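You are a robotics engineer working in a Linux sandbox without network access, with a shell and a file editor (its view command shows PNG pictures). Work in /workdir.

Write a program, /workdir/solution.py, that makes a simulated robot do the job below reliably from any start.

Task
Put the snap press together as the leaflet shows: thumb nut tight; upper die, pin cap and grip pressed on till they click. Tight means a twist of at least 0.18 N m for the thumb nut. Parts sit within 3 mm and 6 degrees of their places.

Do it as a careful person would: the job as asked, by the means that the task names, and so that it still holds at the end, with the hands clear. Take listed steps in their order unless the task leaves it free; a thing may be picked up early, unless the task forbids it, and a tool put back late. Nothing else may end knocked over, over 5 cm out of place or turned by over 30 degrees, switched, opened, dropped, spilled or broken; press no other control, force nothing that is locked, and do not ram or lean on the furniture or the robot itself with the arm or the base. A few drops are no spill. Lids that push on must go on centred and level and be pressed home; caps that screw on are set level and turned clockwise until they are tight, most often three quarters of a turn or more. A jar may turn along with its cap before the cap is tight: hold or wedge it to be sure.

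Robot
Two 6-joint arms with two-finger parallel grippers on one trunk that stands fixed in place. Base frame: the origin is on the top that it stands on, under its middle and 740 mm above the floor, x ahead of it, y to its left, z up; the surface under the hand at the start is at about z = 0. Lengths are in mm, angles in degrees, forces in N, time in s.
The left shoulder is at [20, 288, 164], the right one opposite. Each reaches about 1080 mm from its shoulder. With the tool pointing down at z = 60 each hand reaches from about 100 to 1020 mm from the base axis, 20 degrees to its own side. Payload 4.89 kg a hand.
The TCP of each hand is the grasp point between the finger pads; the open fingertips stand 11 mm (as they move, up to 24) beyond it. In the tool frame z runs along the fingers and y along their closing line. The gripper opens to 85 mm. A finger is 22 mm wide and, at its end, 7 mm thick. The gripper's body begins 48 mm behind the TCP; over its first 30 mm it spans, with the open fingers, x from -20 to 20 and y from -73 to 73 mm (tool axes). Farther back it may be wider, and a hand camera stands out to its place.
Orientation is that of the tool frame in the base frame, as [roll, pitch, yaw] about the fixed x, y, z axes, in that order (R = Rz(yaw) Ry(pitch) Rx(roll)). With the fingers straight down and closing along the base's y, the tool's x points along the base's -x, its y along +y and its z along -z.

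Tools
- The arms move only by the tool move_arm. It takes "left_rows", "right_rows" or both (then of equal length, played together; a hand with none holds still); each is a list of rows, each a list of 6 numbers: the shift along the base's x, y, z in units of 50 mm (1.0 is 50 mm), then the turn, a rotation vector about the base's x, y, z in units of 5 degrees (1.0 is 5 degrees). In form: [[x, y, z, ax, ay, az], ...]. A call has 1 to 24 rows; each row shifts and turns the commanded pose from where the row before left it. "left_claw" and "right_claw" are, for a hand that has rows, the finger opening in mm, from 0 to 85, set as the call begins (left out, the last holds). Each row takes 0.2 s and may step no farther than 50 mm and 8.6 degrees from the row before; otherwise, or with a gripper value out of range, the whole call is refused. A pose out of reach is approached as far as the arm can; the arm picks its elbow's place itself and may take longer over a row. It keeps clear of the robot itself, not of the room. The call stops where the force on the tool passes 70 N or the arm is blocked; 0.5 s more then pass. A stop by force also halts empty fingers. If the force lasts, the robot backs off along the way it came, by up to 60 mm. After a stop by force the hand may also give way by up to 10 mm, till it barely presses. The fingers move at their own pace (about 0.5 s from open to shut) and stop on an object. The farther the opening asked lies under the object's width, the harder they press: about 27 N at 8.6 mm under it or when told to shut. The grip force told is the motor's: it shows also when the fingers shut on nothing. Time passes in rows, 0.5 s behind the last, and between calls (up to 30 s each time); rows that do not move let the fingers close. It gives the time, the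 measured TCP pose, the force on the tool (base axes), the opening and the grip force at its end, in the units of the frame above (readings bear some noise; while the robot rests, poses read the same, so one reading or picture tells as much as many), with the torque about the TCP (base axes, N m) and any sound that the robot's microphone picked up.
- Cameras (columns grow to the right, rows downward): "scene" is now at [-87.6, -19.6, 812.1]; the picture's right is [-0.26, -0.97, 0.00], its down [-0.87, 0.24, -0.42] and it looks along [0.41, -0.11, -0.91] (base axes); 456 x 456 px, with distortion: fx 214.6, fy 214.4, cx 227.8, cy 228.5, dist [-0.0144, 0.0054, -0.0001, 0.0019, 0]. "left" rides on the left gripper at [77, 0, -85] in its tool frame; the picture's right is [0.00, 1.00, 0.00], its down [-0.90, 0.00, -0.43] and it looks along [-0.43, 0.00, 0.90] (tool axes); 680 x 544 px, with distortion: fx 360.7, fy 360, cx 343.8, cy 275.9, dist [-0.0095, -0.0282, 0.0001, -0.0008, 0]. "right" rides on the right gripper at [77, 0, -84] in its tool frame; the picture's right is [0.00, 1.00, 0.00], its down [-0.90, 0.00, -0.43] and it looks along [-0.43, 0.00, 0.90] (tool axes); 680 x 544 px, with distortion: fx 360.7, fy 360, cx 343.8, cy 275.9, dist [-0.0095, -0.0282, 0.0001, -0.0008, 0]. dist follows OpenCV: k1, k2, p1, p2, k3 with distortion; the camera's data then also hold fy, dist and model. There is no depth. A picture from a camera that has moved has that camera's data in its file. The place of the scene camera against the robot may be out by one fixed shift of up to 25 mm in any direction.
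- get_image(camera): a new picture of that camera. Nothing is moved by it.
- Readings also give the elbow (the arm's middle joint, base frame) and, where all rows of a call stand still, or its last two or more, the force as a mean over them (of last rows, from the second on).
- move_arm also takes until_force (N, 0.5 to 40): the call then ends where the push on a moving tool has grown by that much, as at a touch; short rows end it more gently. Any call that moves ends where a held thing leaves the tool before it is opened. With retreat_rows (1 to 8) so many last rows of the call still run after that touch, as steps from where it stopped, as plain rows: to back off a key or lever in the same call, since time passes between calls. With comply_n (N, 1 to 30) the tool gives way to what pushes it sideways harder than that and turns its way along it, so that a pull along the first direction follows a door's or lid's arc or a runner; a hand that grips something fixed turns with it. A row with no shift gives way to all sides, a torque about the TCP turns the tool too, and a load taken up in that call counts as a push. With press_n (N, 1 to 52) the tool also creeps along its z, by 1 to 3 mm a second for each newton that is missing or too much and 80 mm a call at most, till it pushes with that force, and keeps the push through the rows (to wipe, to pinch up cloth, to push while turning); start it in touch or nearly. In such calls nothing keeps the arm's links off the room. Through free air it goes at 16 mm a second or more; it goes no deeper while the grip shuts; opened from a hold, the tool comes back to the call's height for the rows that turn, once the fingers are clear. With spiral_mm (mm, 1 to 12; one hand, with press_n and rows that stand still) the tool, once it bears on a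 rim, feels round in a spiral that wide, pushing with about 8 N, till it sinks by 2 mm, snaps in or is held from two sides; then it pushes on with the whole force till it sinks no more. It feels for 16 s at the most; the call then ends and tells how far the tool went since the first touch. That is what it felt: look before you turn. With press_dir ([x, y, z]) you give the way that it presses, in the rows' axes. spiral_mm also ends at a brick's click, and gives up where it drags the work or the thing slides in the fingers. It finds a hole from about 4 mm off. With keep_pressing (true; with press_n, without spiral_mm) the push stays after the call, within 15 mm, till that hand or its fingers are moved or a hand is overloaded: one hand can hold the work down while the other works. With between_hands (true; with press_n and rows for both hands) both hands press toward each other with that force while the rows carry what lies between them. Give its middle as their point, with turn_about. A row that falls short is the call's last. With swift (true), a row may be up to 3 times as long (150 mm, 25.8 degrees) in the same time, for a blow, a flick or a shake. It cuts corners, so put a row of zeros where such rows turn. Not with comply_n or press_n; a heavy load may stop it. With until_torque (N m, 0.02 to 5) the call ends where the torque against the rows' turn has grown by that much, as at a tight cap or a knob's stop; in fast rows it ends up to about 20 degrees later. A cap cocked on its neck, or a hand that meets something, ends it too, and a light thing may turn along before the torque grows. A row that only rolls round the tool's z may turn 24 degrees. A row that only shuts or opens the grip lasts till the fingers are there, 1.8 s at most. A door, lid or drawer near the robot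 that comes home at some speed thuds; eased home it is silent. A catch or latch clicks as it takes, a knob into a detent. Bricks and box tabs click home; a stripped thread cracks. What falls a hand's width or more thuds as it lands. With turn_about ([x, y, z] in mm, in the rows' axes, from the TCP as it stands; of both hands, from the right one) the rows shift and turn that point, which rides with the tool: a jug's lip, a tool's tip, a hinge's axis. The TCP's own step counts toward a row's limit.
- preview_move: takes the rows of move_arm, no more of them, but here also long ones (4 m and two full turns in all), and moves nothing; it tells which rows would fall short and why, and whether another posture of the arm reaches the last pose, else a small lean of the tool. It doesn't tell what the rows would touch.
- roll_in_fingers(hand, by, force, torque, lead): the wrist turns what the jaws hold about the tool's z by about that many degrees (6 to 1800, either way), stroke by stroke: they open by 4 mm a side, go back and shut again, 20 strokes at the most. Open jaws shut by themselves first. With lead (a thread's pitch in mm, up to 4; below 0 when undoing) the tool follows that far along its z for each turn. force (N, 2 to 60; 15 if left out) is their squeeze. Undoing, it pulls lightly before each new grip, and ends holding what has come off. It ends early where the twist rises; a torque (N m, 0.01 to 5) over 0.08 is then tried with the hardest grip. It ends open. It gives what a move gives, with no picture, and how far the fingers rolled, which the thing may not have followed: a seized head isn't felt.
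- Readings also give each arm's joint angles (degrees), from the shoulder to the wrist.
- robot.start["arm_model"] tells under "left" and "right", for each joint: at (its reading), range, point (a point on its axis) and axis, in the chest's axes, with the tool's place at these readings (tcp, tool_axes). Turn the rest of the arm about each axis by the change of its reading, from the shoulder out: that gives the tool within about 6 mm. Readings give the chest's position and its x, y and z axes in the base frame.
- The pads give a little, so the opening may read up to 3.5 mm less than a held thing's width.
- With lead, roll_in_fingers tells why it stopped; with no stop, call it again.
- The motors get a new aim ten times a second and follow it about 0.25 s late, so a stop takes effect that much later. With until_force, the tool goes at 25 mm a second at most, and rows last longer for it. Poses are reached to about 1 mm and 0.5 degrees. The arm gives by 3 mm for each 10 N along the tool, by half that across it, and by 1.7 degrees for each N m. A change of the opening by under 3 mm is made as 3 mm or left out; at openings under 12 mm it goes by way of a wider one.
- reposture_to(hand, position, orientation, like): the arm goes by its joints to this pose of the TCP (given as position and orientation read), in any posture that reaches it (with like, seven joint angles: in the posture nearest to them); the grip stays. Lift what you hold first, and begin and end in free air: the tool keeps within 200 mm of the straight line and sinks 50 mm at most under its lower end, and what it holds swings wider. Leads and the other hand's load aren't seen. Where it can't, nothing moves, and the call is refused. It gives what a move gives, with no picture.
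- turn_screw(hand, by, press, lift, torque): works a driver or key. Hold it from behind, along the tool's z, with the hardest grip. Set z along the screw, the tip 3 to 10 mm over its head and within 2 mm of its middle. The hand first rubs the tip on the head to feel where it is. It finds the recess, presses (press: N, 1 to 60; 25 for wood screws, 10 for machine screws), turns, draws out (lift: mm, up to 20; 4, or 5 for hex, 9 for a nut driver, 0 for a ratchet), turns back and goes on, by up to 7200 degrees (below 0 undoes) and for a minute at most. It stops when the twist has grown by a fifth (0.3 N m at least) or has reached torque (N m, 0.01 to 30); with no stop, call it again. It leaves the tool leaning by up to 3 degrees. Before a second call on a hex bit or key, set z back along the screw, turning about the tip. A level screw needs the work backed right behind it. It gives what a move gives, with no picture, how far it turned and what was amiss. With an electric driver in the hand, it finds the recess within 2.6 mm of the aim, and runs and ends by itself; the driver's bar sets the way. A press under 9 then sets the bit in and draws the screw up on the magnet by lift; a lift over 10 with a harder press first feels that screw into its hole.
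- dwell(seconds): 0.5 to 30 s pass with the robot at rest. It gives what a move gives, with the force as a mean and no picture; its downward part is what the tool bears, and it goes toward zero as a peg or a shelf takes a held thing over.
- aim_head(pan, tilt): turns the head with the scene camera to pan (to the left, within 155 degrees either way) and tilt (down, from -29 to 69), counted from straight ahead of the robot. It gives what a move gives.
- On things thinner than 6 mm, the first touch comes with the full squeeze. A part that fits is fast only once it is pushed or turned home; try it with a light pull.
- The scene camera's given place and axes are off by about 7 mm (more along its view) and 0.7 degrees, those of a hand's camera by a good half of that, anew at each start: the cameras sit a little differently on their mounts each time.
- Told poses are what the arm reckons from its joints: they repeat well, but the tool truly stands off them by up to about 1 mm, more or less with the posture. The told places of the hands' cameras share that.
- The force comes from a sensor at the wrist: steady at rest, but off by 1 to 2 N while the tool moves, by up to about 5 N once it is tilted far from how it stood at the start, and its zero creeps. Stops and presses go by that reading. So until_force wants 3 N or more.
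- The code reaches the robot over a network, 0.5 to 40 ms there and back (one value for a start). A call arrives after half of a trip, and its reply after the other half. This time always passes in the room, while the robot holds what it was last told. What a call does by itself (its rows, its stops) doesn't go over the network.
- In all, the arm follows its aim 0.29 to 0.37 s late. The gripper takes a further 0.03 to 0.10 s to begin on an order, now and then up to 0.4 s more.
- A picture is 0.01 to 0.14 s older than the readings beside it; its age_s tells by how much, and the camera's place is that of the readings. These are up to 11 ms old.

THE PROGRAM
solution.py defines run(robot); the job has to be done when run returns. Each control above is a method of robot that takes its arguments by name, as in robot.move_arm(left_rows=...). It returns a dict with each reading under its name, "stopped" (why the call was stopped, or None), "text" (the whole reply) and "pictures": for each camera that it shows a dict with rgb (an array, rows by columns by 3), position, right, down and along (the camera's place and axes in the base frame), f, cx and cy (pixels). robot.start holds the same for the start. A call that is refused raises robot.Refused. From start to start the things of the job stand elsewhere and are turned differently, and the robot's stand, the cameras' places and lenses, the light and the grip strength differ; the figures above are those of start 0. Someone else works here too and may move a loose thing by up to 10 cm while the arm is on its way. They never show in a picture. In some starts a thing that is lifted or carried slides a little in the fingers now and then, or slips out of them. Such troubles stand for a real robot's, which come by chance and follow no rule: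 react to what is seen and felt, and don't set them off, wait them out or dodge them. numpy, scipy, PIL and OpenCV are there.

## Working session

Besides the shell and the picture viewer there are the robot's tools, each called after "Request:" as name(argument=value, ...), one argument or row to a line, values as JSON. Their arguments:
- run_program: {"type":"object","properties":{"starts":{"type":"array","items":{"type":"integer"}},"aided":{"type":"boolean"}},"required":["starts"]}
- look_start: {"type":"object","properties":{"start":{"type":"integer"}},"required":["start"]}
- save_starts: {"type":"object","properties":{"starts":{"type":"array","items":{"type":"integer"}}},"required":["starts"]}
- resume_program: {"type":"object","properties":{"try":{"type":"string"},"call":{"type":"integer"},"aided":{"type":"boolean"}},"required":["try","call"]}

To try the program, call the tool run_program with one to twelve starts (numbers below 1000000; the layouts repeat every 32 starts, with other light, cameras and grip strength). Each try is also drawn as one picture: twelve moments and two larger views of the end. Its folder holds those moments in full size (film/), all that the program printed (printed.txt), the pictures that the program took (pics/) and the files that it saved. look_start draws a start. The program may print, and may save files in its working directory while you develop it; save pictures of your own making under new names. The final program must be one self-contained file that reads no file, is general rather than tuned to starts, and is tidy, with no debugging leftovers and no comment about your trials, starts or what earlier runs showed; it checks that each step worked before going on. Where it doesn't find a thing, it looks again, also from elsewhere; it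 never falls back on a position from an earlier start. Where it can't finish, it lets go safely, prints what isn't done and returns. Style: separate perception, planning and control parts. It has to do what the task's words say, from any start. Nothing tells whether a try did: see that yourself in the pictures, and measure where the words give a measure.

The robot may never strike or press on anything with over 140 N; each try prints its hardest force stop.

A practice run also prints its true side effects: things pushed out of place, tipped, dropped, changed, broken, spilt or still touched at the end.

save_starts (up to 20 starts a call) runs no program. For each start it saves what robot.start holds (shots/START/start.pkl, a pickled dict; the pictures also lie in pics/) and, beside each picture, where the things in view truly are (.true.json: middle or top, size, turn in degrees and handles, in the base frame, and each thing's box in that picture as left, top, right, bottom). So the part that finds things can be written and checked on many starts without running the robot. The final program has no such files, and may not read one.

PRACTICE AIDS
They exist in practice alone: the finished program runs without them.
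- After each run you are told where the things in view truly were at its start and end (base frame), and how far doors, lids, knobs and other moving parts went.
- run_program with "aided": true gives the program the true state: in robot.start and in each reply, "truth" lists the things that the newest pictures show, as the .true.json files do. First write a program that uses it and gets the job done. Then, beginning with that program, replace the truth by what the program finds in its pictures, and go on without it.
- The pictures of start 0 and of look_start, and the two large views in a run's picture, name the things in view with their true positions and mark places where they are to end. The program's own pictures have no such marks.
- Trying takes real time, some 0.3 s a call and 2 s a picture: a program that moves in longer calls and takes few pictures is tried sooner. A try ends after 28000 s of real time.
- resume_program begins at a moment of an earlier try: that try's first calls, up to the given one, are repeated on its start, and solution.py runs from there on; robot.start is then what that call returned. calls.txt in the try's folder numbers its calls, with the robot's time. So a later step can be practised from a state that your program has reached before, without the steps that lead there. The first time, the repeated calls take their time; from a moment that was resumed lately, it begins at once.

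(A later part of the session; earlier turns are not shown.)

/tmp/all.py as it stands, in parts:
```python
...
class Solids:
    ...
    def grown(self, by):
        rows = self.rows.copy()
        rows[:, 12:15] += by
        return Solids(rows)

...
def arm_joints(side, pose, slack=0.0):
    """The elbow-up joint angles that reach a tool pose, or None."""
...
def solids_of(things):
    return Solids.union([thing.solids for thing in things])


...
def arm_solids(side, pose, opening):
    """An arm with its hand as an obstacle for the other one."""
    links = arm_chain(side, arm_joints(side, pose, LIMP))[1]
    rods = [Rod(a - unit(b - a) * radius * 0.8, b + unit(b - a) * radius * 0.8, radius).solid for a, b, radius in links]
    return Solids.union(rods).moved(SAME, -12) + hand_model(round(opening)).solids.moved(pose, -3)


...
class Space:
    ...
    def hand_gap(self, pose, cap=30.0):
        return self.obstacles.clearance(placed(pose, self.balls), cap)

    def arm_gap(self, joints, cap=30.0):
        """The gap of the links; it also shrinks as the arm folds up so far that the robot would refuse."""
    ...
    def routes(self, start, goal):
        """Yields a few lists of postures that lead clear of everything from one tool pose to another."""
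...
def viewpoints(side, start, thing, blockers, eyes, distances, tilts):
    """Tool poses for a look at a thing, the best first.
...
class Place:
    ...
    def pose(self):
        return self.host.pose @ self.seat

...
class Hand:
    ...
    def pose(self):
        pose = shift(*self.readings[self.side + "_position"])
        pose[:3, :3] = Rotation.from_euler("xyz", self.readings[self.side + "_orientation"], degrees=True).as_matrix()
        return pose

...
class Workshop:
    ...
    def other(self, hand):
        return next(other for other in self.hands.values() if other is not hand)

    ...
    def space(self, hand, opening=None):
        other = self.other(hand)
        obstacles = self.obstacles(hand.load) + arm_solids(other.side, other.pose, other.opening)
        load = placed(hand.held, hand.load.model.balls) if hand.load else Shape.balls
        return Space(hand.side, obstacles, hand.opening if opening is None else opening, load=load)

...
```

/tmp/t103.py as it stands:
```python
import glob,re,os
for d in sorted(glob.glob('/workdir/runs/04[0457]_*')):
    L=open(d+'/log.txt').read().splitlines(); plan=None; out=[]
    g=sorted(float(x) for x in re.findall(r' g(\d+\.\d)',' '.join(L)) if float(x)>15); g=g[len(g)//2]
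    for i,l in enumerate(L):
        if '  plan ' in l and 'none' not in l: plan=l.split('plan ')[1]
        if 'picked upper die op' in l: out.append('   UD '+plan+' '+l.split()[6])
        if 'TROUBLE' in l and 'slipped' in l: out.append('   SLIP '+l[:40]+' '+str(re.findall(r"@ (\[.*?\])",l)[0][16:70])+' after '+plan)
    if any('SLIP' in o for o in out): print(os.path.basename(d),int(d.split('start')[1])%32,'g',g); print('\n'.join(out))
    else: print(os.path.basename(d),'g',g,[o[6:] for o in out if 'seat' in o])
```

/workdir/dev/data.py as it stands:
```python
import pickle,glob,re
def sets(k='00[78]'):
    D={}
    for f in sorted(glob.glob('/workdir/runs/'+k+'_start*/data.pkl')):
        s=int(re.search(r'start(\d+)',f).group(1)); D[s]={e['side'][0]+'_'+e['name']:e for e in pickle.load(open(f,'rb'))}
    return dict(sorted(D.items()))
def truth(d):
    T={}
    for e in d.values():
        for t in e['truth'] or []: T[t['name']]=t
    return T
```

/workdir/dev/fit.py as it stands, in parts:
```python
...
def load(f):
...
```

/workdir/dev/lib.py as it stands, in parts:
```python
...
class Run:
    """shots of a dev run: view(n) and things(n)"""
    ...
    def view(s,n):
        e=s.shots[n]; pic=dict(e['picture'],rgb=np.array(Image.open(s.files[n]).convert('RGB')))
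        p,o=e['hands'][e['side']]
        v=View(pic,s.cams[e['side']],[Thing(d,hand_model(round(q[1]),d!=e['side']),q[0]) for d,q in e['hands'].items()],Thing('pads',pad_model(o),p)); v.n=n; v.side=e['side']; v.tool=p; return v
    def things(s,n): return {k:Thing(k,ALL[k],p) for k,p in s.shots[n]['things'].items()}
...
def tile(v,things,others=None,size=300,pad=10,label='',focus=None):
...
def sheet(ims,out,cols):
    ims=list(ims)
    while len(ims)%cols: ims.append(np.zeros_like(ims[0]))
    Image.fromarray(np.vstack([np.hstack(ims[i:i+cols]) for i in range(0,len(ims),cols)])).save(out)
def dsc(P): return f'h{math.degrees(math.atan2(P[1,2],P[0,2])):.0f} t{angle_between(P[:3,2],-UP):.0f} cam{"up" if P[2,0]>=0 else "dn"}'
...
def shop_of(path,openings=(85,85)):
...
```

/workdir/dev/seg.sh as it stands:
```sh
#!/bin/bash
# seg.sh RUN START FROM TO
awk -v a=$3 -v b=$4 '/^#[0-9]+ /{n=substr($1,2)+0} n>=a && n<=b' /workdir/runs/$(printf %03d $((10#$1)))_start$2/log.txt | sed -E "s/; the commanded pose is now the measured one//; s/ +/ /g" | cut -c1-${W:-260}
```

```bash
cd /workdir; sed -i 's/g=g\[len(g)\/\/2\]/g=g[len(g)\/\/2] if g else 0/' /tmp/t103.py; python3 /tmp/t103.py | cut -c1-200
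```

```text
040_start64 g 36.2 []
040_start67 g 25.6 []
040_start68 g 37.6 ['left w14 to seat tip r2.7 h15.5 pick h47 t40 camup 6s 13.5']
040_start70 g 28.3 []
040_start75 g 0 []
040_start76 g 21.8 ['right w14 to seat tip r2.7 h15.5 pick h-133 t40 camup 13s 13.7']
040_start82 g 22.7 ['right w14 to seat tip r2.7 h17.8 pick h-139 t40 camup 19s 13.7']
040_start85 g 21.8 ['right w14 to seat tip r2.7 h15.5 pick h-90 t41 camup 14s 13.5']
040_start87 g 41.6 ['right w14 to seat tip r2.7 h15.5 pick h179 t40 camup 11s 13.7']
040_start92 g 24.6 []
040_start94 30 g 23.5
   UD left w14 to small board[271.87 219.17  16.45] tip r1.3 h7.0 pick h160 t40 camup 14s 13.2
   SLIP #405 t778 TROUBLE upper die : the part h , 'fetch', 'lay_down', 'travel', 'follow', 'play', 'dr after left w14 to small board[271.87 219.17  16.45] tip r1.3 h7.0 pick h160 t40 camup 14s
   UD left w14 to seat tip r2.7 h15.5 pick h-145 t40 camup 6s 13.6
040_start95 g 23.9 ['right w14 to seat tip r2.7 h15.5 pick h-140 t40 camup 12s 13.5']
044_start102 g 41.7 ['right w14 to seat tip r2.7 h15.5 pick h-90 t41 camup 10s 13.7']
044_start103 g 30.5 ['right w14 to seat tip r2.7 h15.5 pick h-139 t41 camup 14s 13.5']
044_start107 g 39.7 ['right w14 to seat tip r2.7 h15.5 pick h-87 t40 camup 11s 13.5']
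044_start108 g 24.8 ['right w14 to seat tip r2.7 h15.5 pick h-137 t40 camup 13s 13.6']
044_start109 g 30.8 ['right w14 to seat tip r2.7 h15.5 pick h-93 t41 camup 12s 13.5']
044_start114 g 39.7 ['right w14 to seat tip r2.7 h15.5 pick h-139 t40 camup 11s 13.5']
044_start117 g 34.5 []
044_start119 23 g 43.6
   SLIP #420 t770 TROUBLE return spring : the pa , 'line_up', 'travel', 'goes', 'crosses', 'follow', 'p after right w20.5 to seat tip r5.6 h22.6 pick h5 t10 camdn 21s
   UD left w14 to small board[276.14 242.    16.45] tip r1.3 h7.0 pick h-140 t40 camdn 19s 13.5
   SLIP #569 t1010 TROUBLE upper die : the part  , 'fetch', 'lay_down', 'travel', 'goes', 'crosses', 'f after left w14 to small board[276.14 242.    16.45] tip r1.3 h7.0 pick h-140 t40 camdn 19s
   UD left w14 to small board[264.33 260.46  16.45] tip r1.5 h6.2 pick h158 t9 camup 17s 13.5
   UD right w14 to seat tip r2.7 h15.5 pick h-126 t41 camup 9s 13.5
044_start124 g 25.7 ['right w14 to seat tip r2.7 h17.8 pick h-91 t40 camup 10s 13.4']
044_start127 g 25.6 ['right w14 to seat tip r2.7 h15.5 pick h-137 t40 camup 14s 13.6']
044_start99 g 0 []
045_start128 g 27.7 []
045_start130 2 g 32.4
   SLIP #77 t131 TROUBLE edge guide : the part h , 'line_up', 'travel', 'goes', 'crosses', 'follow', 'p after right w4 to seat tip r4.9 h21.7 pick h83 t30 camdn 10s
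045_start131 g 25.5 ['right w14 to seat tip r2.7 h15.5 pick h-137 t40 camup 20s 13.6']
045_start132 g 35.7 ['right w14 to seat tip r2.7 h15.5 pick h-138 t40 camup 15s 13.6']
045_start136 g 41.7 ['right w14 to seat tip r2.7 h15.5 pick h-89 t42 camup 14s 13.6']
045_start137 g 38.5 ['right w14 to seat tip r2.7 h17.8 pick h43 t40 camup 13s 13.5']
045_start138 10 g 21.7
   UD left w14 to small board[262.88 171.49  16.45] tip r1.3 h7.0 pick h-140 t40 camdn 11s 13.7
   SLIP #525 t888 TROUBLE upper die : the part h , 'fetch', 'lay_down', 'travel', 'goes', 'crosses', 'f after left w14 to small board[262.88 171.49  16.45] tip r1.3 h7.0 pick h-140 t40 camdn 11s
   UD left w14 to small board[260.68 214.27  16.45] tip r3.0 h5.7 pick h-177 t7 camup 14s 13.7
   UD right w14 to seat tip r2.7 h17.8 pick h-144 t41 camup 13s 13.7
   SLIP #711 t1187 TROUBLE pivot pin : the part  , 'fetch', 'pick', 'feel', 'line', 'play', 'drive'] after right w19 to seat tip r7.2 h49.0 pick h170 t40 camup 1s
045_start142 g 27.7 ['left w14 to seat tip r2.7 h15.5 pick h46 t41 camup 6s 13.6']
045_start145 17 g 27.6
   SLIP #503 t814 TROUBLE upper die : the part h , 'fetch', 'pick', 'feel', 'line', 'play', 'drive'] after left w14 to small board[263.63 119.47  16.45] tip r1.3 h4.7 pick h150 t60 camup 15s
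   UD left w14 to seat tip r2.7 h15.5 pick h80 t41 camup 6s 13.5
045_start157 g 33.7 ['right w14 to seat tip r2.7 h15.5 pick h43 t34 camup 13s 13.7']
045_start158 g 39.7 ['left w14 to seat tip r2.7 h15.5 pick h53 t41 camup 6s 13.6']
047_start193 g 31.7 ['left w14 to seat tip r2.7 h15.5 pick h46 t40 camup 14s 13.7']
047_start197 5 g 37.6
   UD left w14 to small board[264.8  206.31  16.45] tip r0.0 h6.2 pick h170 t50 camup 52s 13.3
   UD left w14 to seat tip r2.9 h15.7 pick h49 t35 camdn 15s 13.6
   SLIP #528 t929 TROUBLE upper die : the part h , 'press_home', 'brace', 'travel', 'goes', 'withdraw', after left w14 to seat tip r2.9 h15.7 pick h49 t35 camdn 15s
047_start207 15 g 25.6
   UD left w14 to small board[275.69 230.86  16.45] tip r0.0 h6.2 pick h160 t50 camup 44s 13.2
   UD right w14 to seat tip r2.7 h15.5 pick h-134 t40 camup 34s 13.5
   SLIP #500 t891 TROUBLE upper die : the part h , 'line_up', 'travel', 'goes', 'crosses', 'follow', 'p after right w14 to seat tip r2.7 h15.5 pick h-134 t40 camup 34s
   UD left w14 to small board[270.5  206.89  16.45] tip r1.5 h-0.7 pick h-137 t16 camdn 88s 13.5
   UD left w14 to small board[275.05 220.73  16.45] tip r1.5 h6.2 pick h-108 t2 camdn 30s 13.5
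   UD right w14 to seat tip r2.7 h15.5 pick h-136 t40 camup 29s 13.5
047_start208 g 33.7 ['right w14 to seat tip r2.7 h15.5 pick h-141 t41 camup 26s 13.6']
047_start211 19 g 25.7
   UD left w14 to small board[276.93 240.77  16.45] tip r0.0 h6.2 pick h160 t50 camup 50s 13.2
   UD right w14 to seat tip r2.7 h15.5 pick h-139 t41 camup 27s 13.6
   SLIP #520 t983 TROUBLE upper die : the part h , 'line_up', 'travel', 'goes', 'crosses', 'follow', 'p after right w14 to seat tip r2.7 h15.5 pick h-139 t41 camup 27s
   UD right w14 to seat tip r2.9 h15.7 pick h-142 t36 camup 35s 13.6
   SLIP #609 t1186 TROUBLE upper die : the part  , 'line_up', 'feel', 'line', 'play', 'drive'] after right w14 to seat tip r2.9 h15.7 pick h-142 t36 camup 35s
   UD right w14 to lever board[ 291.98 -257.54   16.45] tip r3.0 h2.1 pick h152 t14 camup 27s 13.6
   UD right w14 to seat tip r2.7 h15.5 pick h125 t40 camup 13s 13.6
   SLIP #914 t1697 TROUBLE pivot pin : the part  , 'fetch', 'lay_down', 'travel', 'goes', 'crosses', 'f after right w19 to lever board[ 275.53 -275.33   18.95] tip r5.3 h37.4 pick h171 t44 camup 13s
047_start212 g 28.6 ['right w14 to seat tip r2.7 h15.5 pick h-136 t40 camup 19s 13.7']
047_start213 g 35.7 ['right w14 to seat tip r1.6 h16.6 pick h45 t35 camdn 18s 13.6']
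047_start214 22 g 23.6
   SLIP #428 t778 TROUBLE return spring : the pa , 'fetch', 'pick', 'feel', 'line', 'play', 'drive'] after left w20.5 to seat tip r5.6 h18.2 pick h-126 t9 camdn 11s
   UD left w14 to small board[280.46 227.16  16.45] tip r0.0 h6.2 pick h160 t50 camup 48s 13.2
   UD left w14 to seat tip r2.9 h15.7 pick h44 t34 camup 10s 13.7
   UD left w14 to small board[286.29 240.89  16.45] tip r3.0 h6.2 pick h118 t2 camup 28s 13.7
   UD right w14 to seat tip r2.7 h15.5 pick h-95 t41 camup 29s 13.7
047_start216 g 39.5 ['right w14 to seat tip r2.7 h15.5 pick h-88 t41 camup 25s 13.6']
047_start217 g 32.3 []
```

```bash
cd /workdir; F='grep -v -E "^#[0-9]* t[0-9]* press|hardest press|== state"'; W=210 dev/seg.sh 047 207 875 975 | eval $F; echo; W=330 dev/seg.sh 047 208 380 392 | eval $F;  W=300 dev/seg.sh 047 208 895 1030 | eval $F | sed -E "s/'press_dir': \[[^]]*\]//"
```

```text
#879 t1612 search 0.30 lever grip c[276.12 518.65 36.13] ax[ 0.09 -0.15 -0.98] err[-15.88 893.65 19.13] tilt 81 11s
#887 t1634 search 0.20 lever grip c[246.39 543.23 41.03] ax[-0.94 0.3 -0.13] err[-45.61 918.23 24.03] tilt 81 2s
#895 t1641 search 0.24 lever grip c[496.64 334.47 20.8 ] ax[-0.52 0.85 -0.08] err[204.64 709.47 3.8 ] tilt 81 4s
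#903 t1652 search 0.25 lever grip c[743.62 422.49 14.37] ax[ 0. -1. 0.04] err[451.62 797.49 -2.63] tilt 81 4s
#925 t1681 search 0.43 lever grip c[ 116.45 -629.51 11.93] ax[ 0.96 -0.28 -0.08] err[-175.55 -254.51 -5.07] tilt 81 16s
#934 t1709 search 0.28 lever grip c[538.45 695.16 11.74] ax[-1. 0.02 0.03] err[ 246.45 1070.16 -5.26] tilt 81 2s
#943 t1717 search 0.26 lever grip c[745.7 614.04 13.6 ] ax[ 0.07 -0.99 -0.12] err[453.7 989.04 -3.4 ] tilt 81 4s
#943 t1717 TROUBLE lever grip : the lever grip is not to be found @ ['step', 'mount', 'fetch', 'locate'] l:[664.4 538. 107.1] h45 t40 camup o85.1 F[-0.8 0.2 0.4] r:[ 500.2 -399.8 400.3] h-180 t0 camup o85.1 F[ 
#957 t1738 search 0.76 lever grip c[ 291.4 -376.56 17.27] ax[0.07 0.99 0.16] err[-0.6 -1.56 0.27] tilt 81 4s
#957 t1738 plan right w23 to seat tip r7.2 h35.9 pick h-118 t23 camdn 1s
#963 t1751 follow 0.59 d[-1.91 0.5 -0.27] lever grip c[ 289.49 -376.06 17. ] ax[0.07 0.99 0.15] err[-2.51 -1.06 -0. ] tilt 81
#968 t1757 follow 0.55 d[-0.2 0.16 0.32] lever grip c[ 289.29 -375.9 17.32] ax[0.07 0.99 0.15] err[-2.71 -0.9 0.32] tilt 81
#974 t1766 picked lever grip opening 23.8 cpu 1s

#380 t632 follow 0.44 d[-0.32 -0.26 0.23] lower die c[404.49 228.48 31.01] ax[ 0. -0. 1.] err[ 0.49 -1.52 0.01] tilt 0
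#383 t636 picked lower die opening 18.8 cpu 1s
#390 t646 [move_arm] {'until_force': 8.0} r:p[ 247.4 -105.7 152.2] F[ 0. -4.8 3.5] T[-0.05 -0.02 0.08] o85.3 g0.0 stop= {'right hand out of reach, approached as far as the arm can': "row 4 (row 4: the arm would meet the robot's body; short by 5.0 mm and 0.0 degrees)"}
#390 t646 TROUBLE lower die : the right arm fell short of its aim @ ['step', 'mount', 'line_up', 'measure', 'look_at', 'withdraw', 'feel', 'line', 'play', 'drive'] l:[336.5 -17.2 79.1] h120 t60 camup o18.8 F[-2.7 2.3 -0.1] r:[ 247.4 -105.7 152.2] h90 t60 camdn o85.3 F[ 0. -4.8 3.5]
#897 t1528 search 0.70 lever grip c[ 282.04 -401.62 11.98] ax[ 0.94 -0.35 0.02] err[ 1.04 -1.62 -0.02] tilt 89 5s
#897 t1528 plan right w23 to seat tip r5.7 h39.0 pick h-152 t14 camup 10s
#902 t1548 follow 0.77 d[ 0.09 -0.57 -0.12] lever grip c[ 282.13 -402.19 11.85] ax[ 0.94 -0.35 0.02] err[ 1.13 -2.19 -0.15] tilt 89
#907 t1556 follow 0.61 d[-0.01 0.11 -0.22] lever grip c[ 282.12 -402.08 11.63] ax[ 0.94 -0.35 0.02] err[ 1.12 -2.08 -0.37] tilt 89
#910 t1560 picked lever grip opening 23.9 cpu 1s
#927 t1592 slid search 3s [-1.02 0.75 1.99 -0.23 -1.92 0.52]
#927 t1592 gauge 0.42 h-126 t17 camdn views 3 d[-0.98 0.95 1.9 ] r[-0.31 -1.72 0.65] slack [0. 0. 0.] [ 0.36 0.41 -0.02] [ 0.19 -0.29 0.43] lever grip c[ 328.46 -136.88 219.99] ax[-0.01 -0.89 0.45] err[ 0.46 -3.88 -1.01] tilt 66 | host [ -0.11 30.01 180.18]
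#933 t1606 [move_arm] {'until_force': 3} l:p[331.4 101.1 175.6] F[ 0.6 1.6 -3.2] T[-0.54 0.04 -0.06] o0.0 g27.4 stop=stopped in row 7 (left hand): ASKED 
#934 t1607 [move_arm] {'until_force': 6} r:p[ 333.6 -129.6 241.2] F[-0.3 -2.4 0.1] T[ 0.06 -0.04 -0.03] o23.9 g33.9 stop=stopped in row 4 (right hand): ASKED 
#934 t1607 slide left 50.81 F[-0.3 -2.4 0.1] off [ 0.06 -45.99 21.62 -0.12 0.15 0.15]
#935 t1625 [move_arm] {'press_n': 8, , 'spiral_mm': 3} r:p[ 334.8 -128.5 239.6] F[ 0. -6.5 4.2] T[0.03 0.07 0.03] o23.9 g33.6 stop= {'the right tool went since the first touch': [1.0, 1.1, -1.5]}
#935 t1625 ["right joints allow a turn about the tool's z of: [50.0, -300.0]", 'the right tool went since the first touch: [1.0, 1.1, -1.5]']
#936 t1626 [move_arm] {'until_force': 6} r:p[ 334.8 -128.6 239.5] F[-0.1 -2.6 0.5] T[-0.02 -0.02 -0.01] o23.9 g33.2 stop=stopped in row 3 (right hand): ASKED 
#936 t1626 slide left 49.27 F[-0.1 -2.6 0.5] off [ 0.24 -44.78 20.55 -0.12 -0.97 0.53]
#937 t1643 [move_arm] {'press_n': 8, , 'spiral_mm': 3} r:p[ 337.7 -127.6 239.5] F[-1.3 -6.9 3.5] T[-0.03 0.03 0.08] o23.7 g33.8 stop= {'the right tool went since the first touch': [2.8, 1.1, 0.8]}
#937 t1643 ["right joints allow a turn about the tool's z of: [50.0, -300.0]", 'the right tool went since the first touch: [2.8, 1.1, 0.8]']
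#938 t1644 TROUBLE lever grip : the lever grip doesn't go in @ ['step', 'mount', 'press_home', 'insert'] l:[331.3 102. 175.5] h-100 t97 camup o0.0 F[ 0.4 0.3 -3.3] r:[ 337.6 -131.4 240.5] h-129 t16 camdn o23.7 F[-0.1 -0.1 -0.8]
#961 t1676 slid search 3s [-0.38 -0.18 -0.9 0.33 -5.4 -0.86]
#961 t1676 gauge 0.43 h-130 t16 camdn views 3 d[-2.93 -0.41 0.33] r[ 0.45 -5.34 -1.21] slack [0. 0. 0.] [-1.32 -0.69 0.33] [-0.4 0.22 -0.31] lever grip c[ 328.92 -137.45 221.38] ax[ 0.04 -0.87 0.5 ] err[-0.08 -4.45 -0.62] tilt 63 | host [ -0.13 30.47 180.24]
#976 t1699 slid search 4s [ 2.45 0.48 -1.29 0. -1.14 0.41]
#976 t1699 gauge 0.42 h-147 t12 camdn views 3 d[-0.22 0.11 0.95] r[ 0.32 -2.31 -0.29] slack [0. 0. 0.] [-0.53 0.7 0.03] [-1.04 -1.32 0.57] lever grip c[ 330.18 -136. 217.63] ax[ 0.01 -0.9 0.45] err[ 0.18 -5. -2.37] tilt 69 | host [ -0.31 31.11 180.05]
#982 t1713 [move_arm] {'until_force': 3} l:p[331.4 101.4 175.1] F[ 0.3 0.6 -3. ] T[-0.54 0.04 -0.06] o0.0 g27.0 stop=stopped in row 6 (left hand): ASKED 
#983 t1714 [move_arm] {'until_force': 6} r:p[ 333.3 -130.2 242.9] F[-0.1 -2.3 0.6] T[ 0.16 -0.02 -0.06] o23.7 g33.8 stop=stopped in row 4 (right hand): ASKED 
#983 t1714 slide left 52.33 F[-0.1 -2.3 0.6] off [ 0.05 -47.14 22.73 -0.06 0. -0.02]
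#984 t1732 [move_arm] {'press_n': 8, , 'spiral_mm': 3} r:p[ 334.5 -128.1 244.1] F[-0.2 -9.9 0.2] T[-0.06 -0.02 0. ] o23.7 g33.7 stop= {'the right tool went since the first touch': [1.1, 2.0, 1.6]}
#984 t1732 ["right joints allow a turn about the tool's z of: [50.0, -290.0]", 'the right tool went since the first touch: [1.1, 2.0, 1.6]']
#985 t1733 [move_arm] {'until_force': 6} r:p[ 334.5 -127.9 244.2] F[ 0.3 -3.2 -0.3] T[ 0.08 0.07 -0.03] o23.7 g33.9 stop=stopped in row 3 (right hand): ASKED 
#985 t1733 slide left 50.97 F[ 0.3 -3.2 -0.3] off [ 0.15 -46.25 21.42 -0.17 -0.88 0.6 ]
#986 t1750 [move_arm] {'press_n': 8, , 'spiral_mm': 3} r:p[ 336.6 -127.6 244.8] F[-0.6 -7.9 1.9] T[0. 0.05 0.04] o23.7 g34.4 stop= {'the right tool went since the first touch': [2.3, 0.5, 0.3]}
#986 t1750 ["right joints allow a turn about the tool's z of: [50.0, -290.0]", 'the right tool went since the first touch: [2.3, 0.5, 0.3]']
#987 t1751 TROUBLE lever grip : the lever grip doesn't go in @ ['step', 'mount', 'press_home', 'insert'] l:[331.4 102.2 175.2] h-100 t97 camup o0.0 F[ 0.8 -0.3 -3.4] r:[ 337.5 -128.6 246. ] h-152 t10 camdn o23.7 F[-0.6 -1.5 -0.7]
#1009 t1776 slid search 2s [ 0.57 -0.04 0.34 0.01 -0.17 0.02]
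#1009 t1776 gauge 0.63 h-0 t37 camdn views 3 d[ 0.71 -0.04 -0.1 ] r[-0.03 -0.19 0.13] slack [0. 0. 0.] [-1.26 -1.09 0.11] [-0.96 -1.17 0.72] lever grip c[ 328.23 -133.02 221.17] ax[-0.01 -0.91 0.42] err[ 2.23 -2.02 -0.83] tilt 66 | host [ -0.67 30.81 179.51]
#1017 t1791 [move_arm] {'until_force': 3} l:p[331.6 101.5 175.1] F[ 0.4 0.6 -2.7] T[-0.44 0.03 -0.09] o0.0 g27.0 stop=stopped in row 6 (left hand): ASKED 
#1018 t1797 [move_arm] {'until_force': 6} r:p[317.8 -87.2 216.1] F[ 1.5 -4.4 1.7] T[0.27 0.27 0.22] o23.7 g33.9 stop=stopped in row 23 (right hand): ASKED 
#1018 t1797 slide left 1.58 F[ 1.5 -4.4 1.7] off [ 0.28 -1.26 1.02 -0.38 -0.11 -0.05]
#1023 t1803 [move_arm] {} l:p[332.1 101.7 175.9] F[-0.2 8.3 -5. ] T[-0.41 0.03 -0.11] o0.0 g27.1 r:p[317.9 -86.2 214.8] F[ 0.3 -15.2 5.1] T[0.1 0.29 0.15] o23.7 g33.4 stop= {'heard': 'snap'}
```

```bash
cd /workdir; F='grep -v -E "^#[0-9]* t[0-9]* press|hardest press|== state"'; W=170 dev/seg.sh 047 207 10 56 | eval $F;  W=170 dev/seg.sh 047 207 850 879 | eval $F; cat > /tmp/t104.py <<'E'
exec(open('/workdir/dev/lib.py').read())
R=Run('047_start208'); ims=[]
for n in [n for n in R.shots if 911<n<1010]:
    v=R.view(n); th=R.things(n); st=pickle.load(open(R.dir+('/state938.pkl' if n<938 else '/state987.pkl' if n<987 else '/state987.pkl'),'rb'))
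    nx=[m for m in R.shots if m>n]
    g=th['lever grip']
    ims.append(tile(v,[g,th['press lever']],th['press'].solids,size=400,pad=40,label=f'{n}{v.side}',focus=g))
sheet(ims,'/tmp/a.png',3)
E
python3 /tmp/t104.py
```

```text
#10 t8 search 0.57 press c[326.43 33.73 106.65] ax[-0. 0. 1.] err[-3.57 3.73 8.65] tilt 0 2s
#54 t51 calib 0.61 press c[329.75 40.7 106.65] ax[ 0. -0. 1.] err[-0.25 10.7 8.65] tilt 0 [ 3.96 2.77 6.59 -0.37 0.3 -0.08] [ 2.34 -2.15 -0.99 0.08 0.31 0.49]
#54 t51 search 0.63 leaflet c[ 564.7 -127.32 131.41] ax[ 0. -0. 1.] err[-23.3 -1.32 -1.59] tilt 0 4s
#54 t51 search 0.73 small board c[329.48 274.57 14.85] ax[0. 0. 1.] err[-0.52 -0.43 -0.15] tilt 0 6s
#54 t51 search 0.61 lever board c[ 339.26 -245.66 14.85] ax[-0. 0. 1.] err[-0.74 -0.66 -0.15] tilt 0 9s
#54 t51 search 0.72 edge guide c[ 338.71 -250.59 22.15] ax[ 0.02 -0.02 1. ] err[-1.29 -0.59 -6.85] tilt 0 12s
#54 t51 search 0.67 lever grip c[ 291.17 -376.28 17.44] ax[0.06 0.98 0.17] err[-0.83 -1.28 0.44] tilt 81 9s
#54 t51 search 0.69 guide bushing c[214.66 322.67 18.1 ] ax[ 0. -0. 1.] err[-0.34 -0.33 -0.9 ] tilt 0 7s
#54 t51 search 0.78 thumb nut c[231.51 384.69 7.08] ax[-0. -0. 1.] err[-0.49 -0.31 -0.92] tilt 0 7s
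#54 t51 search 0.64 pin cap c[ 279.93 -322.4 14.91] ax[-0.05 0.07 1. ] err[-1.07 -0.4 -0.09] tilt 0 8s
#54 t51 search 0.72 return spring c[355.52 225.37 20.74] ax[ 0. -0. 1.] err[-0.48 -0.63 -0.26] tilt 0 6s
#851 t1542 inspect [0.0, 0.52, 0.59] off [-0.19 -0.79 1. ] pin cap c[350.73 60.22 178.88] ax[ 1. 0.01 -0.02] err[-1.27 0.22 -1.12] tilt 90
#851 t1542 DONE pin cap
#854 t1580 search nothing lever grip
#879 t1612 search 0.30 lever grip c[276.12 518.65 36.13] ax[ 0.09 -0.15 -0.98] err[-15.88 893.65 19.13] tilt 81 11s
```

View /tmp/a.png

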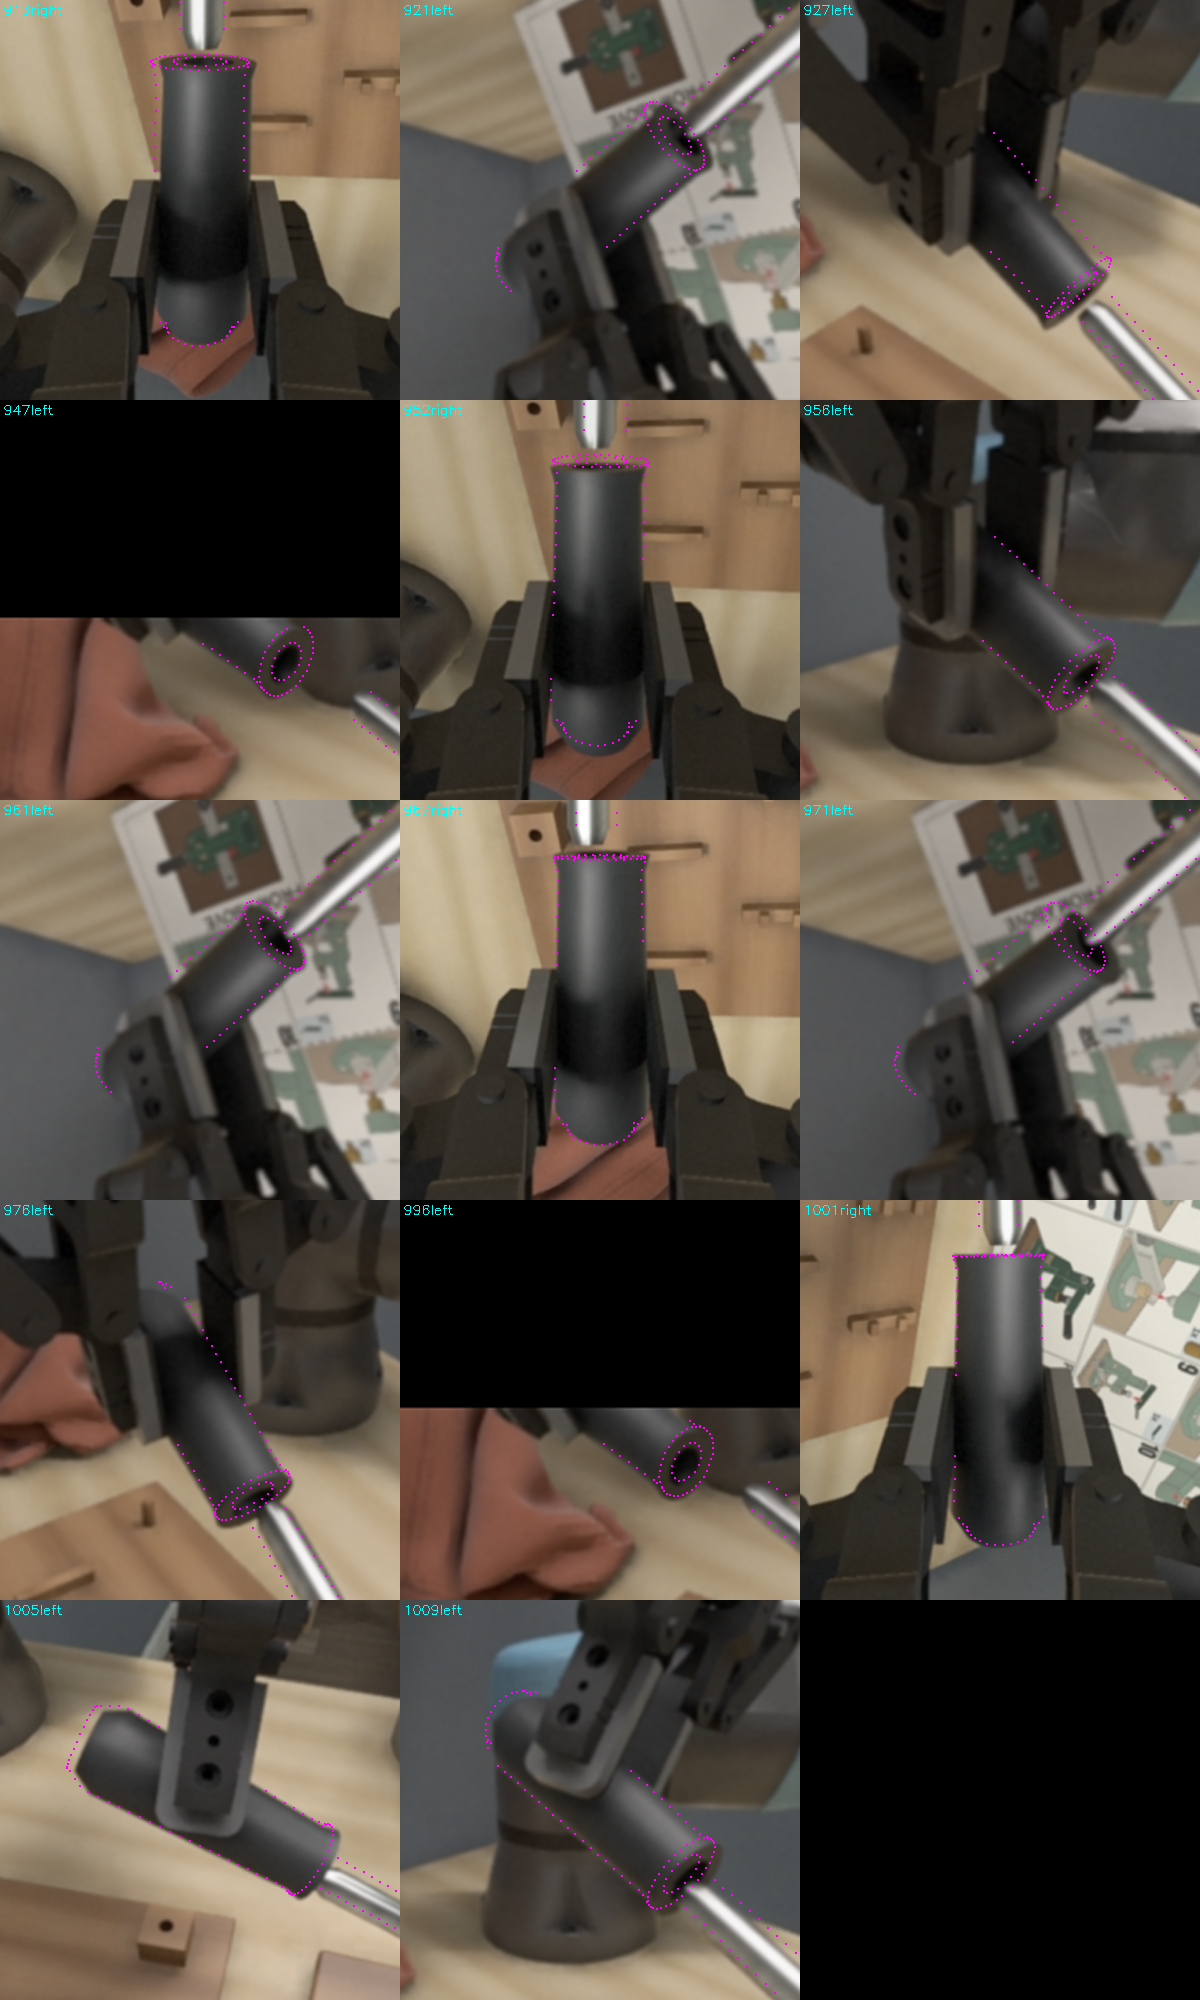

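```bash
cd /workdir; cat > /tmp/t105.py <<'E'
exec(open('/workdir/dev/lib.py').read())
j,s=shop_of('runs/047_start207/state851.pkl')
th=s.things['lever grip']
for side in ('right','left'):
    hand=s.hands[side]; other=s.other(hand); print(side,hand.pose[:3,3],dsc(hand.pose),arm_joints(side,hand.pose,12))
    sp=s.space(hand); print('gap',sp.hand_gap(hand.pose),sp.arm_gap(arm_joints(side,hand.pose,12)))
    blockers = (solids_of(each for each in s.known if each.name != th.name).grown(-1) + s.clutter+ arm_solids(other.side, other.pose, other.opening))
    ch=viewpoints(hand.side, hand.pose, th, blockers, [], (170,230), (40,25))
    for p in itertools.islice(filter(sp.admits,ch),4):
        t0=time.time(); print('  ',p[:3,3],dsc(p),[len(r) for r in sp.routes(hand.pose,p)],time.time()-t0)
E
python3 /tmp/t105.py; sed -n 850,860p runs/047_start207/calls.txt; grep -c PREVIEW runs/047_start207/log.txt;  F='grep -v -E "^#[0-9]* t[0-9]* press|hardest press|== state"'; W=300 dev/seg.sh 047 212 405 540 | eval $F | grep -v follow
```

```text
right [388.67  72.05 186.9 ] h-156 t73 camdn [  37.65   58.98   35.32   21.93   76.9  -122.77]
gap 15.25979399951973 20.975922019189397
   [ 345.04 -322.4    56.91] h-135 t40 camup [5] 1.3430564403533936
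   [ 329.26 -310.29   56.91] h-120 t40 camup [3] 1.639662265777588
   [ 357.15 -338.18   56.91] h-150 t40 camup [4] 0.7095615863800049
   [ 310.89 -302.68   56.91] h-105 t40 camup [5] 2.128565549850464
left [348.66  71.49 264.07] h105 t15 camdn [ 38.07   1.18  99.13  88.22  98.95 144.02]
gap 16.906223477646403 30.0
850 1541.8 s move_arm
851 1541.8 s get_image
852 1544.9 s move_arm
853 1577.5 s move_arm
854 1579.6 s move_arm
855 1580.5 s preview_move
856 1585.9 s move_arm
857 1588.7 s move_arm
858 1589.2 s preview_move
859 1594.6 s move_arm
860 1595.8 s move_arm
0
#417 t768 slid search 2s [ 0.61 0.34 0.45 -0.59 -11.54 -0.09]
#417 t768 gauge 0.48 h141 t8 camup views 3 d[-2.09 0.56 0.14] r[ -0.7 -11.77 -0.11] slack [0. 0. 0.] [-0.07 0.33 -0.25] [-0.77 0.27 0.44] return spring c[331.39 -5.63 156.71] ax[-0.17 0.12 0.98] err[1.39 0.37 0.71] tilt 12 | host [ 0.34 -35.72 102.07]
#435 t796 slid search 3s [-0.98 -0.32 0.08 0.21 12.74 -0.03]
#435 t796 gauge 0.42 h153 t20 camup views 3 d[ 1.92 -0.48 0.36] r[ 0.29 12.12 -0.02] slack [0. 0. 0.] [-0.05 0.36 -0.36] [-1.17 1. 0.84] return spring c[328.51 -3.72 157.43] ax[ 0.18 -0.09 0.98] err[-1.49 1.28 0.43] tilt 1 | host [ 0.37 -35.76 102.11]
#435 t796 TROUBLE return spring : the return spring can't be lined up as it is held @ ['step', 'mount', 'line_up'] l:[337.3 -8.2 185.8] h153 t20 camup o20.4 F[ 1. -1.1 0.1] r:[254.1 -25.5 189.9] h15 t45 camup o85.1 F[ 0.6 -1.1 -0.1]
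#457 t835 slid search 3s [ 0.94 0.32 0.05 -0.43 -11.28 -0.05]
#457 t835 gauge 0.46 h144 t7 camup views 3 d[-1.91 0.51 -0.19] r[ -0.45 -11.26 -0.04] slack [0. 0. 0.] [-0.25 0.18 -0. ] [-0.92 0.2 0.76] return spring c[332.26 -6.27 157.41] ax[-0.16 0.13 0.98] err[1.26 0.73 0.41] tilt 13 | host [ 0.29 -35.79 102.05]
#475 t864 slid search 3s [-1.04 -0.26 -0.24 0.05 11.87 -0.05]
#475 t864 gauge 0.45 h155 t19 camup views 3 d[ 1.47 -0.32 0.03] r[ 0.03 10.61 -0.06] slack [0. 0. 0.] [ 0.02 0.15 -0.58] [-0.99 0.83 0.87] return spring c[328.11 -3.74 158.12] ax[ 0.16 -0.08 0.98] err[-0.89 1.26 0.12] tilt 2 | host [ 0.32 -35.95 102.15]
#491 t894 slid search 3s [ 0.91 -0.24 0.45 0.47 -11.79 0.06]
#491 t894 gauge 0.48 h150 t8 camup views 3 d[-2.08 -0.39 0.17] r[ 0.57 -11.59 0.08] slack [0. 0. 0.] [-0.23 0.17 -0.12] [-0.99 0.37 0.7 ] return spring c[330.79 -6.33 156.77] ax[-0.15 0.15 0.98] err[ 0.79 -0.33 -0.23] tilt 12 | host [ 0.31 -35.9 102.08]
#491 t894 TROUBLE return spring : the return spring can't be lined up as it is held @ ['step', 'mount', 'line_up'] l:[332.4 -6.5 186.9] h150 t8 camup o20.4 F[ 1.4 -0.7 0.2] r:[388.7 -65.4 168.5] h135 t60 camup o85.1 F[ 1.4 -1.5 0.6]
#512 t924 slid search 2s [ 1. 0.13 -0.37 -0.08 0.06 -0.01]
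#512 t924 gauge 0.49 h92 t19 camup views 3 d[ 1.02 0.37 -0.25] r[-0.2 0.47 -0.01] slack [0. 0. 0.] [-0.96 -0.32 0.96] [-1.55 0.69 1.99] return spring c[330.45 -3.74 158.49] ax[-0. 0.01 1. ] err[0.45 0.26 0.49] tilt 1 | host [ 0.08 -35.76 101.96]
#516 t933 [move_arm] {'until_force': 6} l:p[329.2 -13.2 176.3] F[ 1. -0.5 0.7] T[0.09 0.19 0.02] o20.4 g28.9 stop=stopped in row 5 (left hand): ASKED 
#516 t933 slide left 0.34 F[ 1. -0.5 0.7] off [ 0.06 -0.66 0.34 -0.1 0.02 0.05]
#522 t938 inspect [0.32, 0.33] off [ 0.3 -1.25 0.97] return spring c[329.23 -5.85 148.17] ax[-0.01 0.01 1. ] err[1.23 0.15 1.17] tilt 0
#522 t938 DONE return spring
#532 t951 search 0.57 ram c[388.78 323.61 53.08] ax[-0. -0. 1.] err[0.78 0.61 0.08] tilt 180 4s
#532 t951 plan left w25 to seat tip r0.0 h76.6 pick h10 t0 camdn 2s
```

```bash
cd /workdir; F='grep -v -E "^#[0-9]* t[0-9]* press|hardest press|== state|follow 0|slid search"'; W=330 dev/seg.sh 047 214 410 432 | eval $F; W=330 dev/seg.sh 047 214 590 680 | eval $F; echo; W=300 dev/seg.sh 047 211 520 612 | eval $F | sed -E "s/'press_dir': \[[^]]*\]//";  W=300 dev/seg.sh 047 211 810 920 | eval $F
```

```text
#413 t744 search 0.55 return spring c[319.48 271.04 17.23] ax[0.09 1. 0.04] err[-0.52 2.04 -0.77] tilt 90 2s
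#413 t744 plan left w20.5 to seat tip r5.6 h18.2 pick h-126 t9 camdn 11s
#428 t778 [move_arm] {'until_force': 12.0} l:p[322.5 278.2 69.3] F[0.2 0.1 0. ] T[-0.02 0.02 -0.02] o0.0 g19.4 stop=stopped in row 7 (left hand): the held thing left the tool 
#428 t778 TROUBLE return spring : the part has slipped out of the fingers @ ['step', 'mount', 'fetch', 'pick', 'feel', 'line', 'play', 'drive'] l:[322.5 278.2 69.3] h-125 t10 camdn o0.0 F[0.2 0.1 0. ] r:[389.9 -64.5 164.3] h135 t61 camup o84.8 F[ 1.2 0.5 -0.9]
#596 t1073 search 0.65 upper die c[286.93 233.12 14.36] ax[ 0.77 0.64 -0.01] err[-0.07 2.12 -0.64] tilt 90 2s
#596 t1073 plan left w14 to seat tip r2.9 h15.7 pick h44 t34 camup 10s
#615 t1112 picked upper die opening 13.7 cpu 1s
#617 t1115 TROUBLE upper die : the left arm finds no free way @ ['step', 'mount', 'line_up', 'travel', 'travel'] l:[281.9 224.8 66.4] h45 t36 camup o13.7 F[ 2.1 -0.8 -2.5] r:[ 499.9 -398.8 400.6] h135 t1 camup o84.8 F[ 0.7 -0.2 0. ]
#625 t1124 TROUBLE upper die : the left arm finds no free way @ ['step', 'mount', 'line_up', 'travel', 'travel'] l:[281.9 224.8 66.4] h45 t36 camup o13.7 F[ 2. -0.9 -2.1] r:[ 500.2 -398.1 399.4] h108 t0 camup o84.8 F[0.2 0.3 0. ]
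#634 t1136 slide left -2.15 F[ 1.4 -0.2 -0.5] off [-0.02 0.24 -2.15 -0.11 0.05 0.2 ]
#646 t1152 search 0.61 upper die c[287.49 235.34 13.38] ax[0.11 0.99 0.03] err[ 0.49 1.34 -1.62] tilt 90 3s
#646 t1152 plan left w14 to small board[286.29 240.89 16.45] tip r3.0 h6.2 pick h118 t2 camup 28s
#659 t1197 picked upper die opening 13.7 cpu 0s
#662 t1205 [move_arm] {'until_force': 4} l:p[289.9 234. 36.3] F[0.9 0.4 0.5] T[-0.06 0.09 0.02] o13.7 g23.9 stop=stopped in row 11 (left hand): ASKED 
#662 t1205 slide left -0.95 F[0.9 0.4 0.5] off [ 0.49 -0.59 -0.95 -0.05 -0. -0.24]
#673 t1215 search 0.62 upper die c[286.44 234.87 14.35] ax[-0.08 -1. 0.02] err[-0.56 1.87 -0.65] tilt 90 2s
#673 t1215 plan right w14 to seat tip r2.7 h15.5 pick h-95 t41 camup 29s

#520 t983 [move_arm] {} r:p[334.7 246.2 103.5] F[ 0.5 -0.7 1.9] T[ 0.17 -0.06 -0.05] o0.0 g19.7 stop=stopped in row 5 (right hand): the held thing left the tool 
#520 t983 TROUBLE upper die : the part has slipped out of the fingers @ ['step', 'mount', 'line_up', 'travel', 'goes', 'crosses', 'follow', 'play', 'drive'] l:[204.7 197.4 56.1] h30 t40 camup o85.2 F[-0.8 0.9 0.9] r:[334.7 246.2 103.5] h-149 t39 camup o0.0 F[ 0.5 -0.7 1.9]
#538 t1023 search 0.58 upper die c[315.46 281.47 13.15] ax[-0.85 -0.52 0.02] err[-1.54 0.47 -1.85] tilt 90 2s
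#538 t1023 plan right w14 to seat tip r2.9 h15.7 pick h-142 t36 camup 35s
#555 t1075 picked upper die opening 13.6 cpu 1s
#569 t1104 gauge 0.47 h21 t55 camdn views 3 d[ 0.92 0.04 -0.13] r[-0.05 -0.04 0.02] slack [0. 0. 0.] [ 1.22 -1.97 -0.33] [ 0.49 -1.59 -0.72] upper die c[327.62 -4.87 68.71] ax[-0.01 -0. -1. ] err[ 1.62 0.13 -0.29] tilt 2 | host [ -0.97 -35.6 79.88]
#578 t1123 [move_arm] {'until_force': 3} l:p[329.9 -5.7 193.3] F[-1.3 1.3 1.5] T[-0.15 -0.14 0.01] o0.0 g21.3 stop=stopped in row 8 (left hand): ASKED 
#579 t1125 [move_arm] {'until_force': 6} r:p[308.4 -13.3 80.7] F[-0.9 4.3 -4. ] T[-0.22 -0.3 -0.47] o13.6 g26.1 stop=stopped in row 4 (right hand): ASKED 
#579 t1125 slide left 5.18 F[-0.9 4.3 -4. ] off [ 0.09 -0.36 -5.18 -0.39 0.04 0.32]
#580 t1142 [move_arm] {'press_n': 8, , 'spiral_mm': 3} r:p[310.5 -12.1 84.6] F[-0.6 3.6 -9.9] T[-0.22 -0.28 -0.41] o13.6 g25.4 stop= {'the right tool went since the first touch': [2.1, 1.2, 2.4]}
#580 t1142 ["right joints allow a turn about the tool's z of: [150.0, -200.0]", 'the right tool went since the first touch: [2.1, 1.2, 2.4]']
#581 t1144 [move_arm] {'until_force': 6} r:p[310.7 -12.4 87.2] F[-0.2 3.8 -5.5] T[-0.21 -0.26 -0.43] o13.6 g25.3 stop=stopped in row 2 (right hand): ASKED 
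#581 t1144 slide left -1.07 F[-0.2 3.8 -5.5] off [ 0.04 0.11 1.07 -0.03 0.09 1.1 ]
#595 t1162 TROUBLE upper die : the upper die doesn't click @ ['step', 'mount', 'press_home'] l:[331.2 -6.7 202.2] h142 t1 camup o0.0 F[-0.6 1. 0.3] r:[310. -11.7 79.4] h20 t54 camdn o13.6 F[-0.4 4.4 2.6]
#609 t1186 [move_arm] {'until_force': 8.0} r:p[393.6 -27.5 76. ] F[-1.7 1.5 0.1] T[-0.07 -0.13 -0.17] o0.0 g20.9 stop=stopped in row 8 (right hand): the held thing left the tool 
#609 t1186 TROUBLE upper die : the part has slipped out of the fingers @ ['step', 'mount', 'line_up', 'feel', 'line', 'play', 'drive'] l:[313.9 51.2 311.9] h-30 t5 camdn o85.2 F[-0.7 0.8 0.1] r:[393.6 -27.5 76. ] h111 t56 camdn o0.0 F[-1.7 1.5 0.1]
#810 t1522 gauge 0.67 h112 t1 camdn views 3 d[-0.6 0.3 0.45] r[ 0.12 -0.25 -0.05] slack [0. 0. 0.] [ 1.16 -1.28 1.46] [ 1.04 -1.01 0.86] press lever c[329.54 14.9 211.08] ax[ 0. -0.01 1. ] err[ -0.46 25.9 -11.92] tilt 65 | host [0. 0. 0.]
#817 t1536 [move_arm] {'until_force': 4} r:p[329.9 16.7 196. ] F[ 0.6 0.5 -1.7] T[-0.02 0.11 0. ] o14.0 g25.7 stop=stopped in row 14 (right hand): ASKED 
#817 t1536 slide left -0.25 F[ 0.6 0.5 -1.7] off [ 0.26 -0.06 -0.25 0.44 0.06 -0.06]
#823 t1541 inspect [0.58, 0.66] off [ 0.93 0.6 -0.69] press lever c[330.25 15.99 179.47] ax[-0. -0.01 1. ] err[ 0.25 25.99 -12.53] tilt 65
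#823 t1541 DONE press lever
#832 t1553 search 0.65 pivot pin c[ 271.84 -180.42 34.93] ax[-0. -0. 1.] err[-0.16 -0.42 0.93] tilt 180 3s
#832 t1553 plan right w19 to seat tip r7.9 h49.6 pick h180 t45 camup 2s
#846 t1577 picked pivot pin opening 18.8 cpu 1s
#862 t1602 gauge 0.60 h33 t57 camdn views 3 d[0.34 0.84 3.92] r[-0.35 6.16 -0.42] slack [0. 0. 0.] [-0.64 -1.09 -0.14] [ 1.76 -0.93 -0.33] pivot pin c[285.62 62.63 178.38] ax[-0.99 -0.09 0.08] err[1.62 0.63 1.38] tilt 95 | host [ 0. -0. 0.]
#862 t1602 TROUBLE pivot pin : the pivot pin can't be lined up as it is held @ ['step', 'mount', 'line_up'] l:[323. -9. 212.9] h120 t45 camup o85.2 F[-3.1 2.7 3.8] r:[242.5 54. 187. ] h33 t57 camdn o18.8 F[-0.2 3.6 -1.7]
#873 t1626 [move_arm] {'until_force': 4} r:p[ 280. -182.5 97.4] F[-0.2 -1.7 3.7] T[ 0.15 -0.23 -0.16] o18.8 g26.6 stop=stopped in row 22 (right hand): ASKED 
#873 t1626 slide left 22.25 F[-0.2 -1.7 3.7] off [-0.26 -4.79 22.25 -0.36 -0.2 -0.15]
#886 t1643 search 0.48 pivot pin c[ 303.02 -179.41 27.97] ax[ 0.9 -0.14 -0.41] err[1.02 0.59 0.97] tilt 66 3s
#894 t1654 search 0.51 pivot pin c[ 304.44 -179.81 27.57] ax[ 0.9 -0.13 -0.41] err[2.44 0.19 0.57] tilt 66 3s
#894 t1654 plan right w19 to lever board[ 275.53 -275.33 18.95] tip r5.3 h37.4 pick h171 t44 camup 13s
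#912 t1693 picked pivot pin opening 18.8 cpu 1s
#914 t1697 [move_arm] {} r:p[ 281.8 -211.5 94.6] F[0.7 0. 0.7] T[ 0.04 0.1 -0.03] o0.0 g20.4 stop=stopped in row 14 (right hand): the held thing left the tool 
#914 t1697 TROUBLE pivot pin : the part has slipped out of the fingers @ ['step', 'mount', 'fetch', 'lay_down', 'travel', 'goes', 'crosses', 'follow', 'play', 'drive'] l:[467. 119.5 239.4] h-150 t50 camup o85.2 F[-2.7 1.4 3. ] r:[ 281.8 -211.5 94.6] h-95 t20 camup o0.0 F[0.7 0. 0.7]
```

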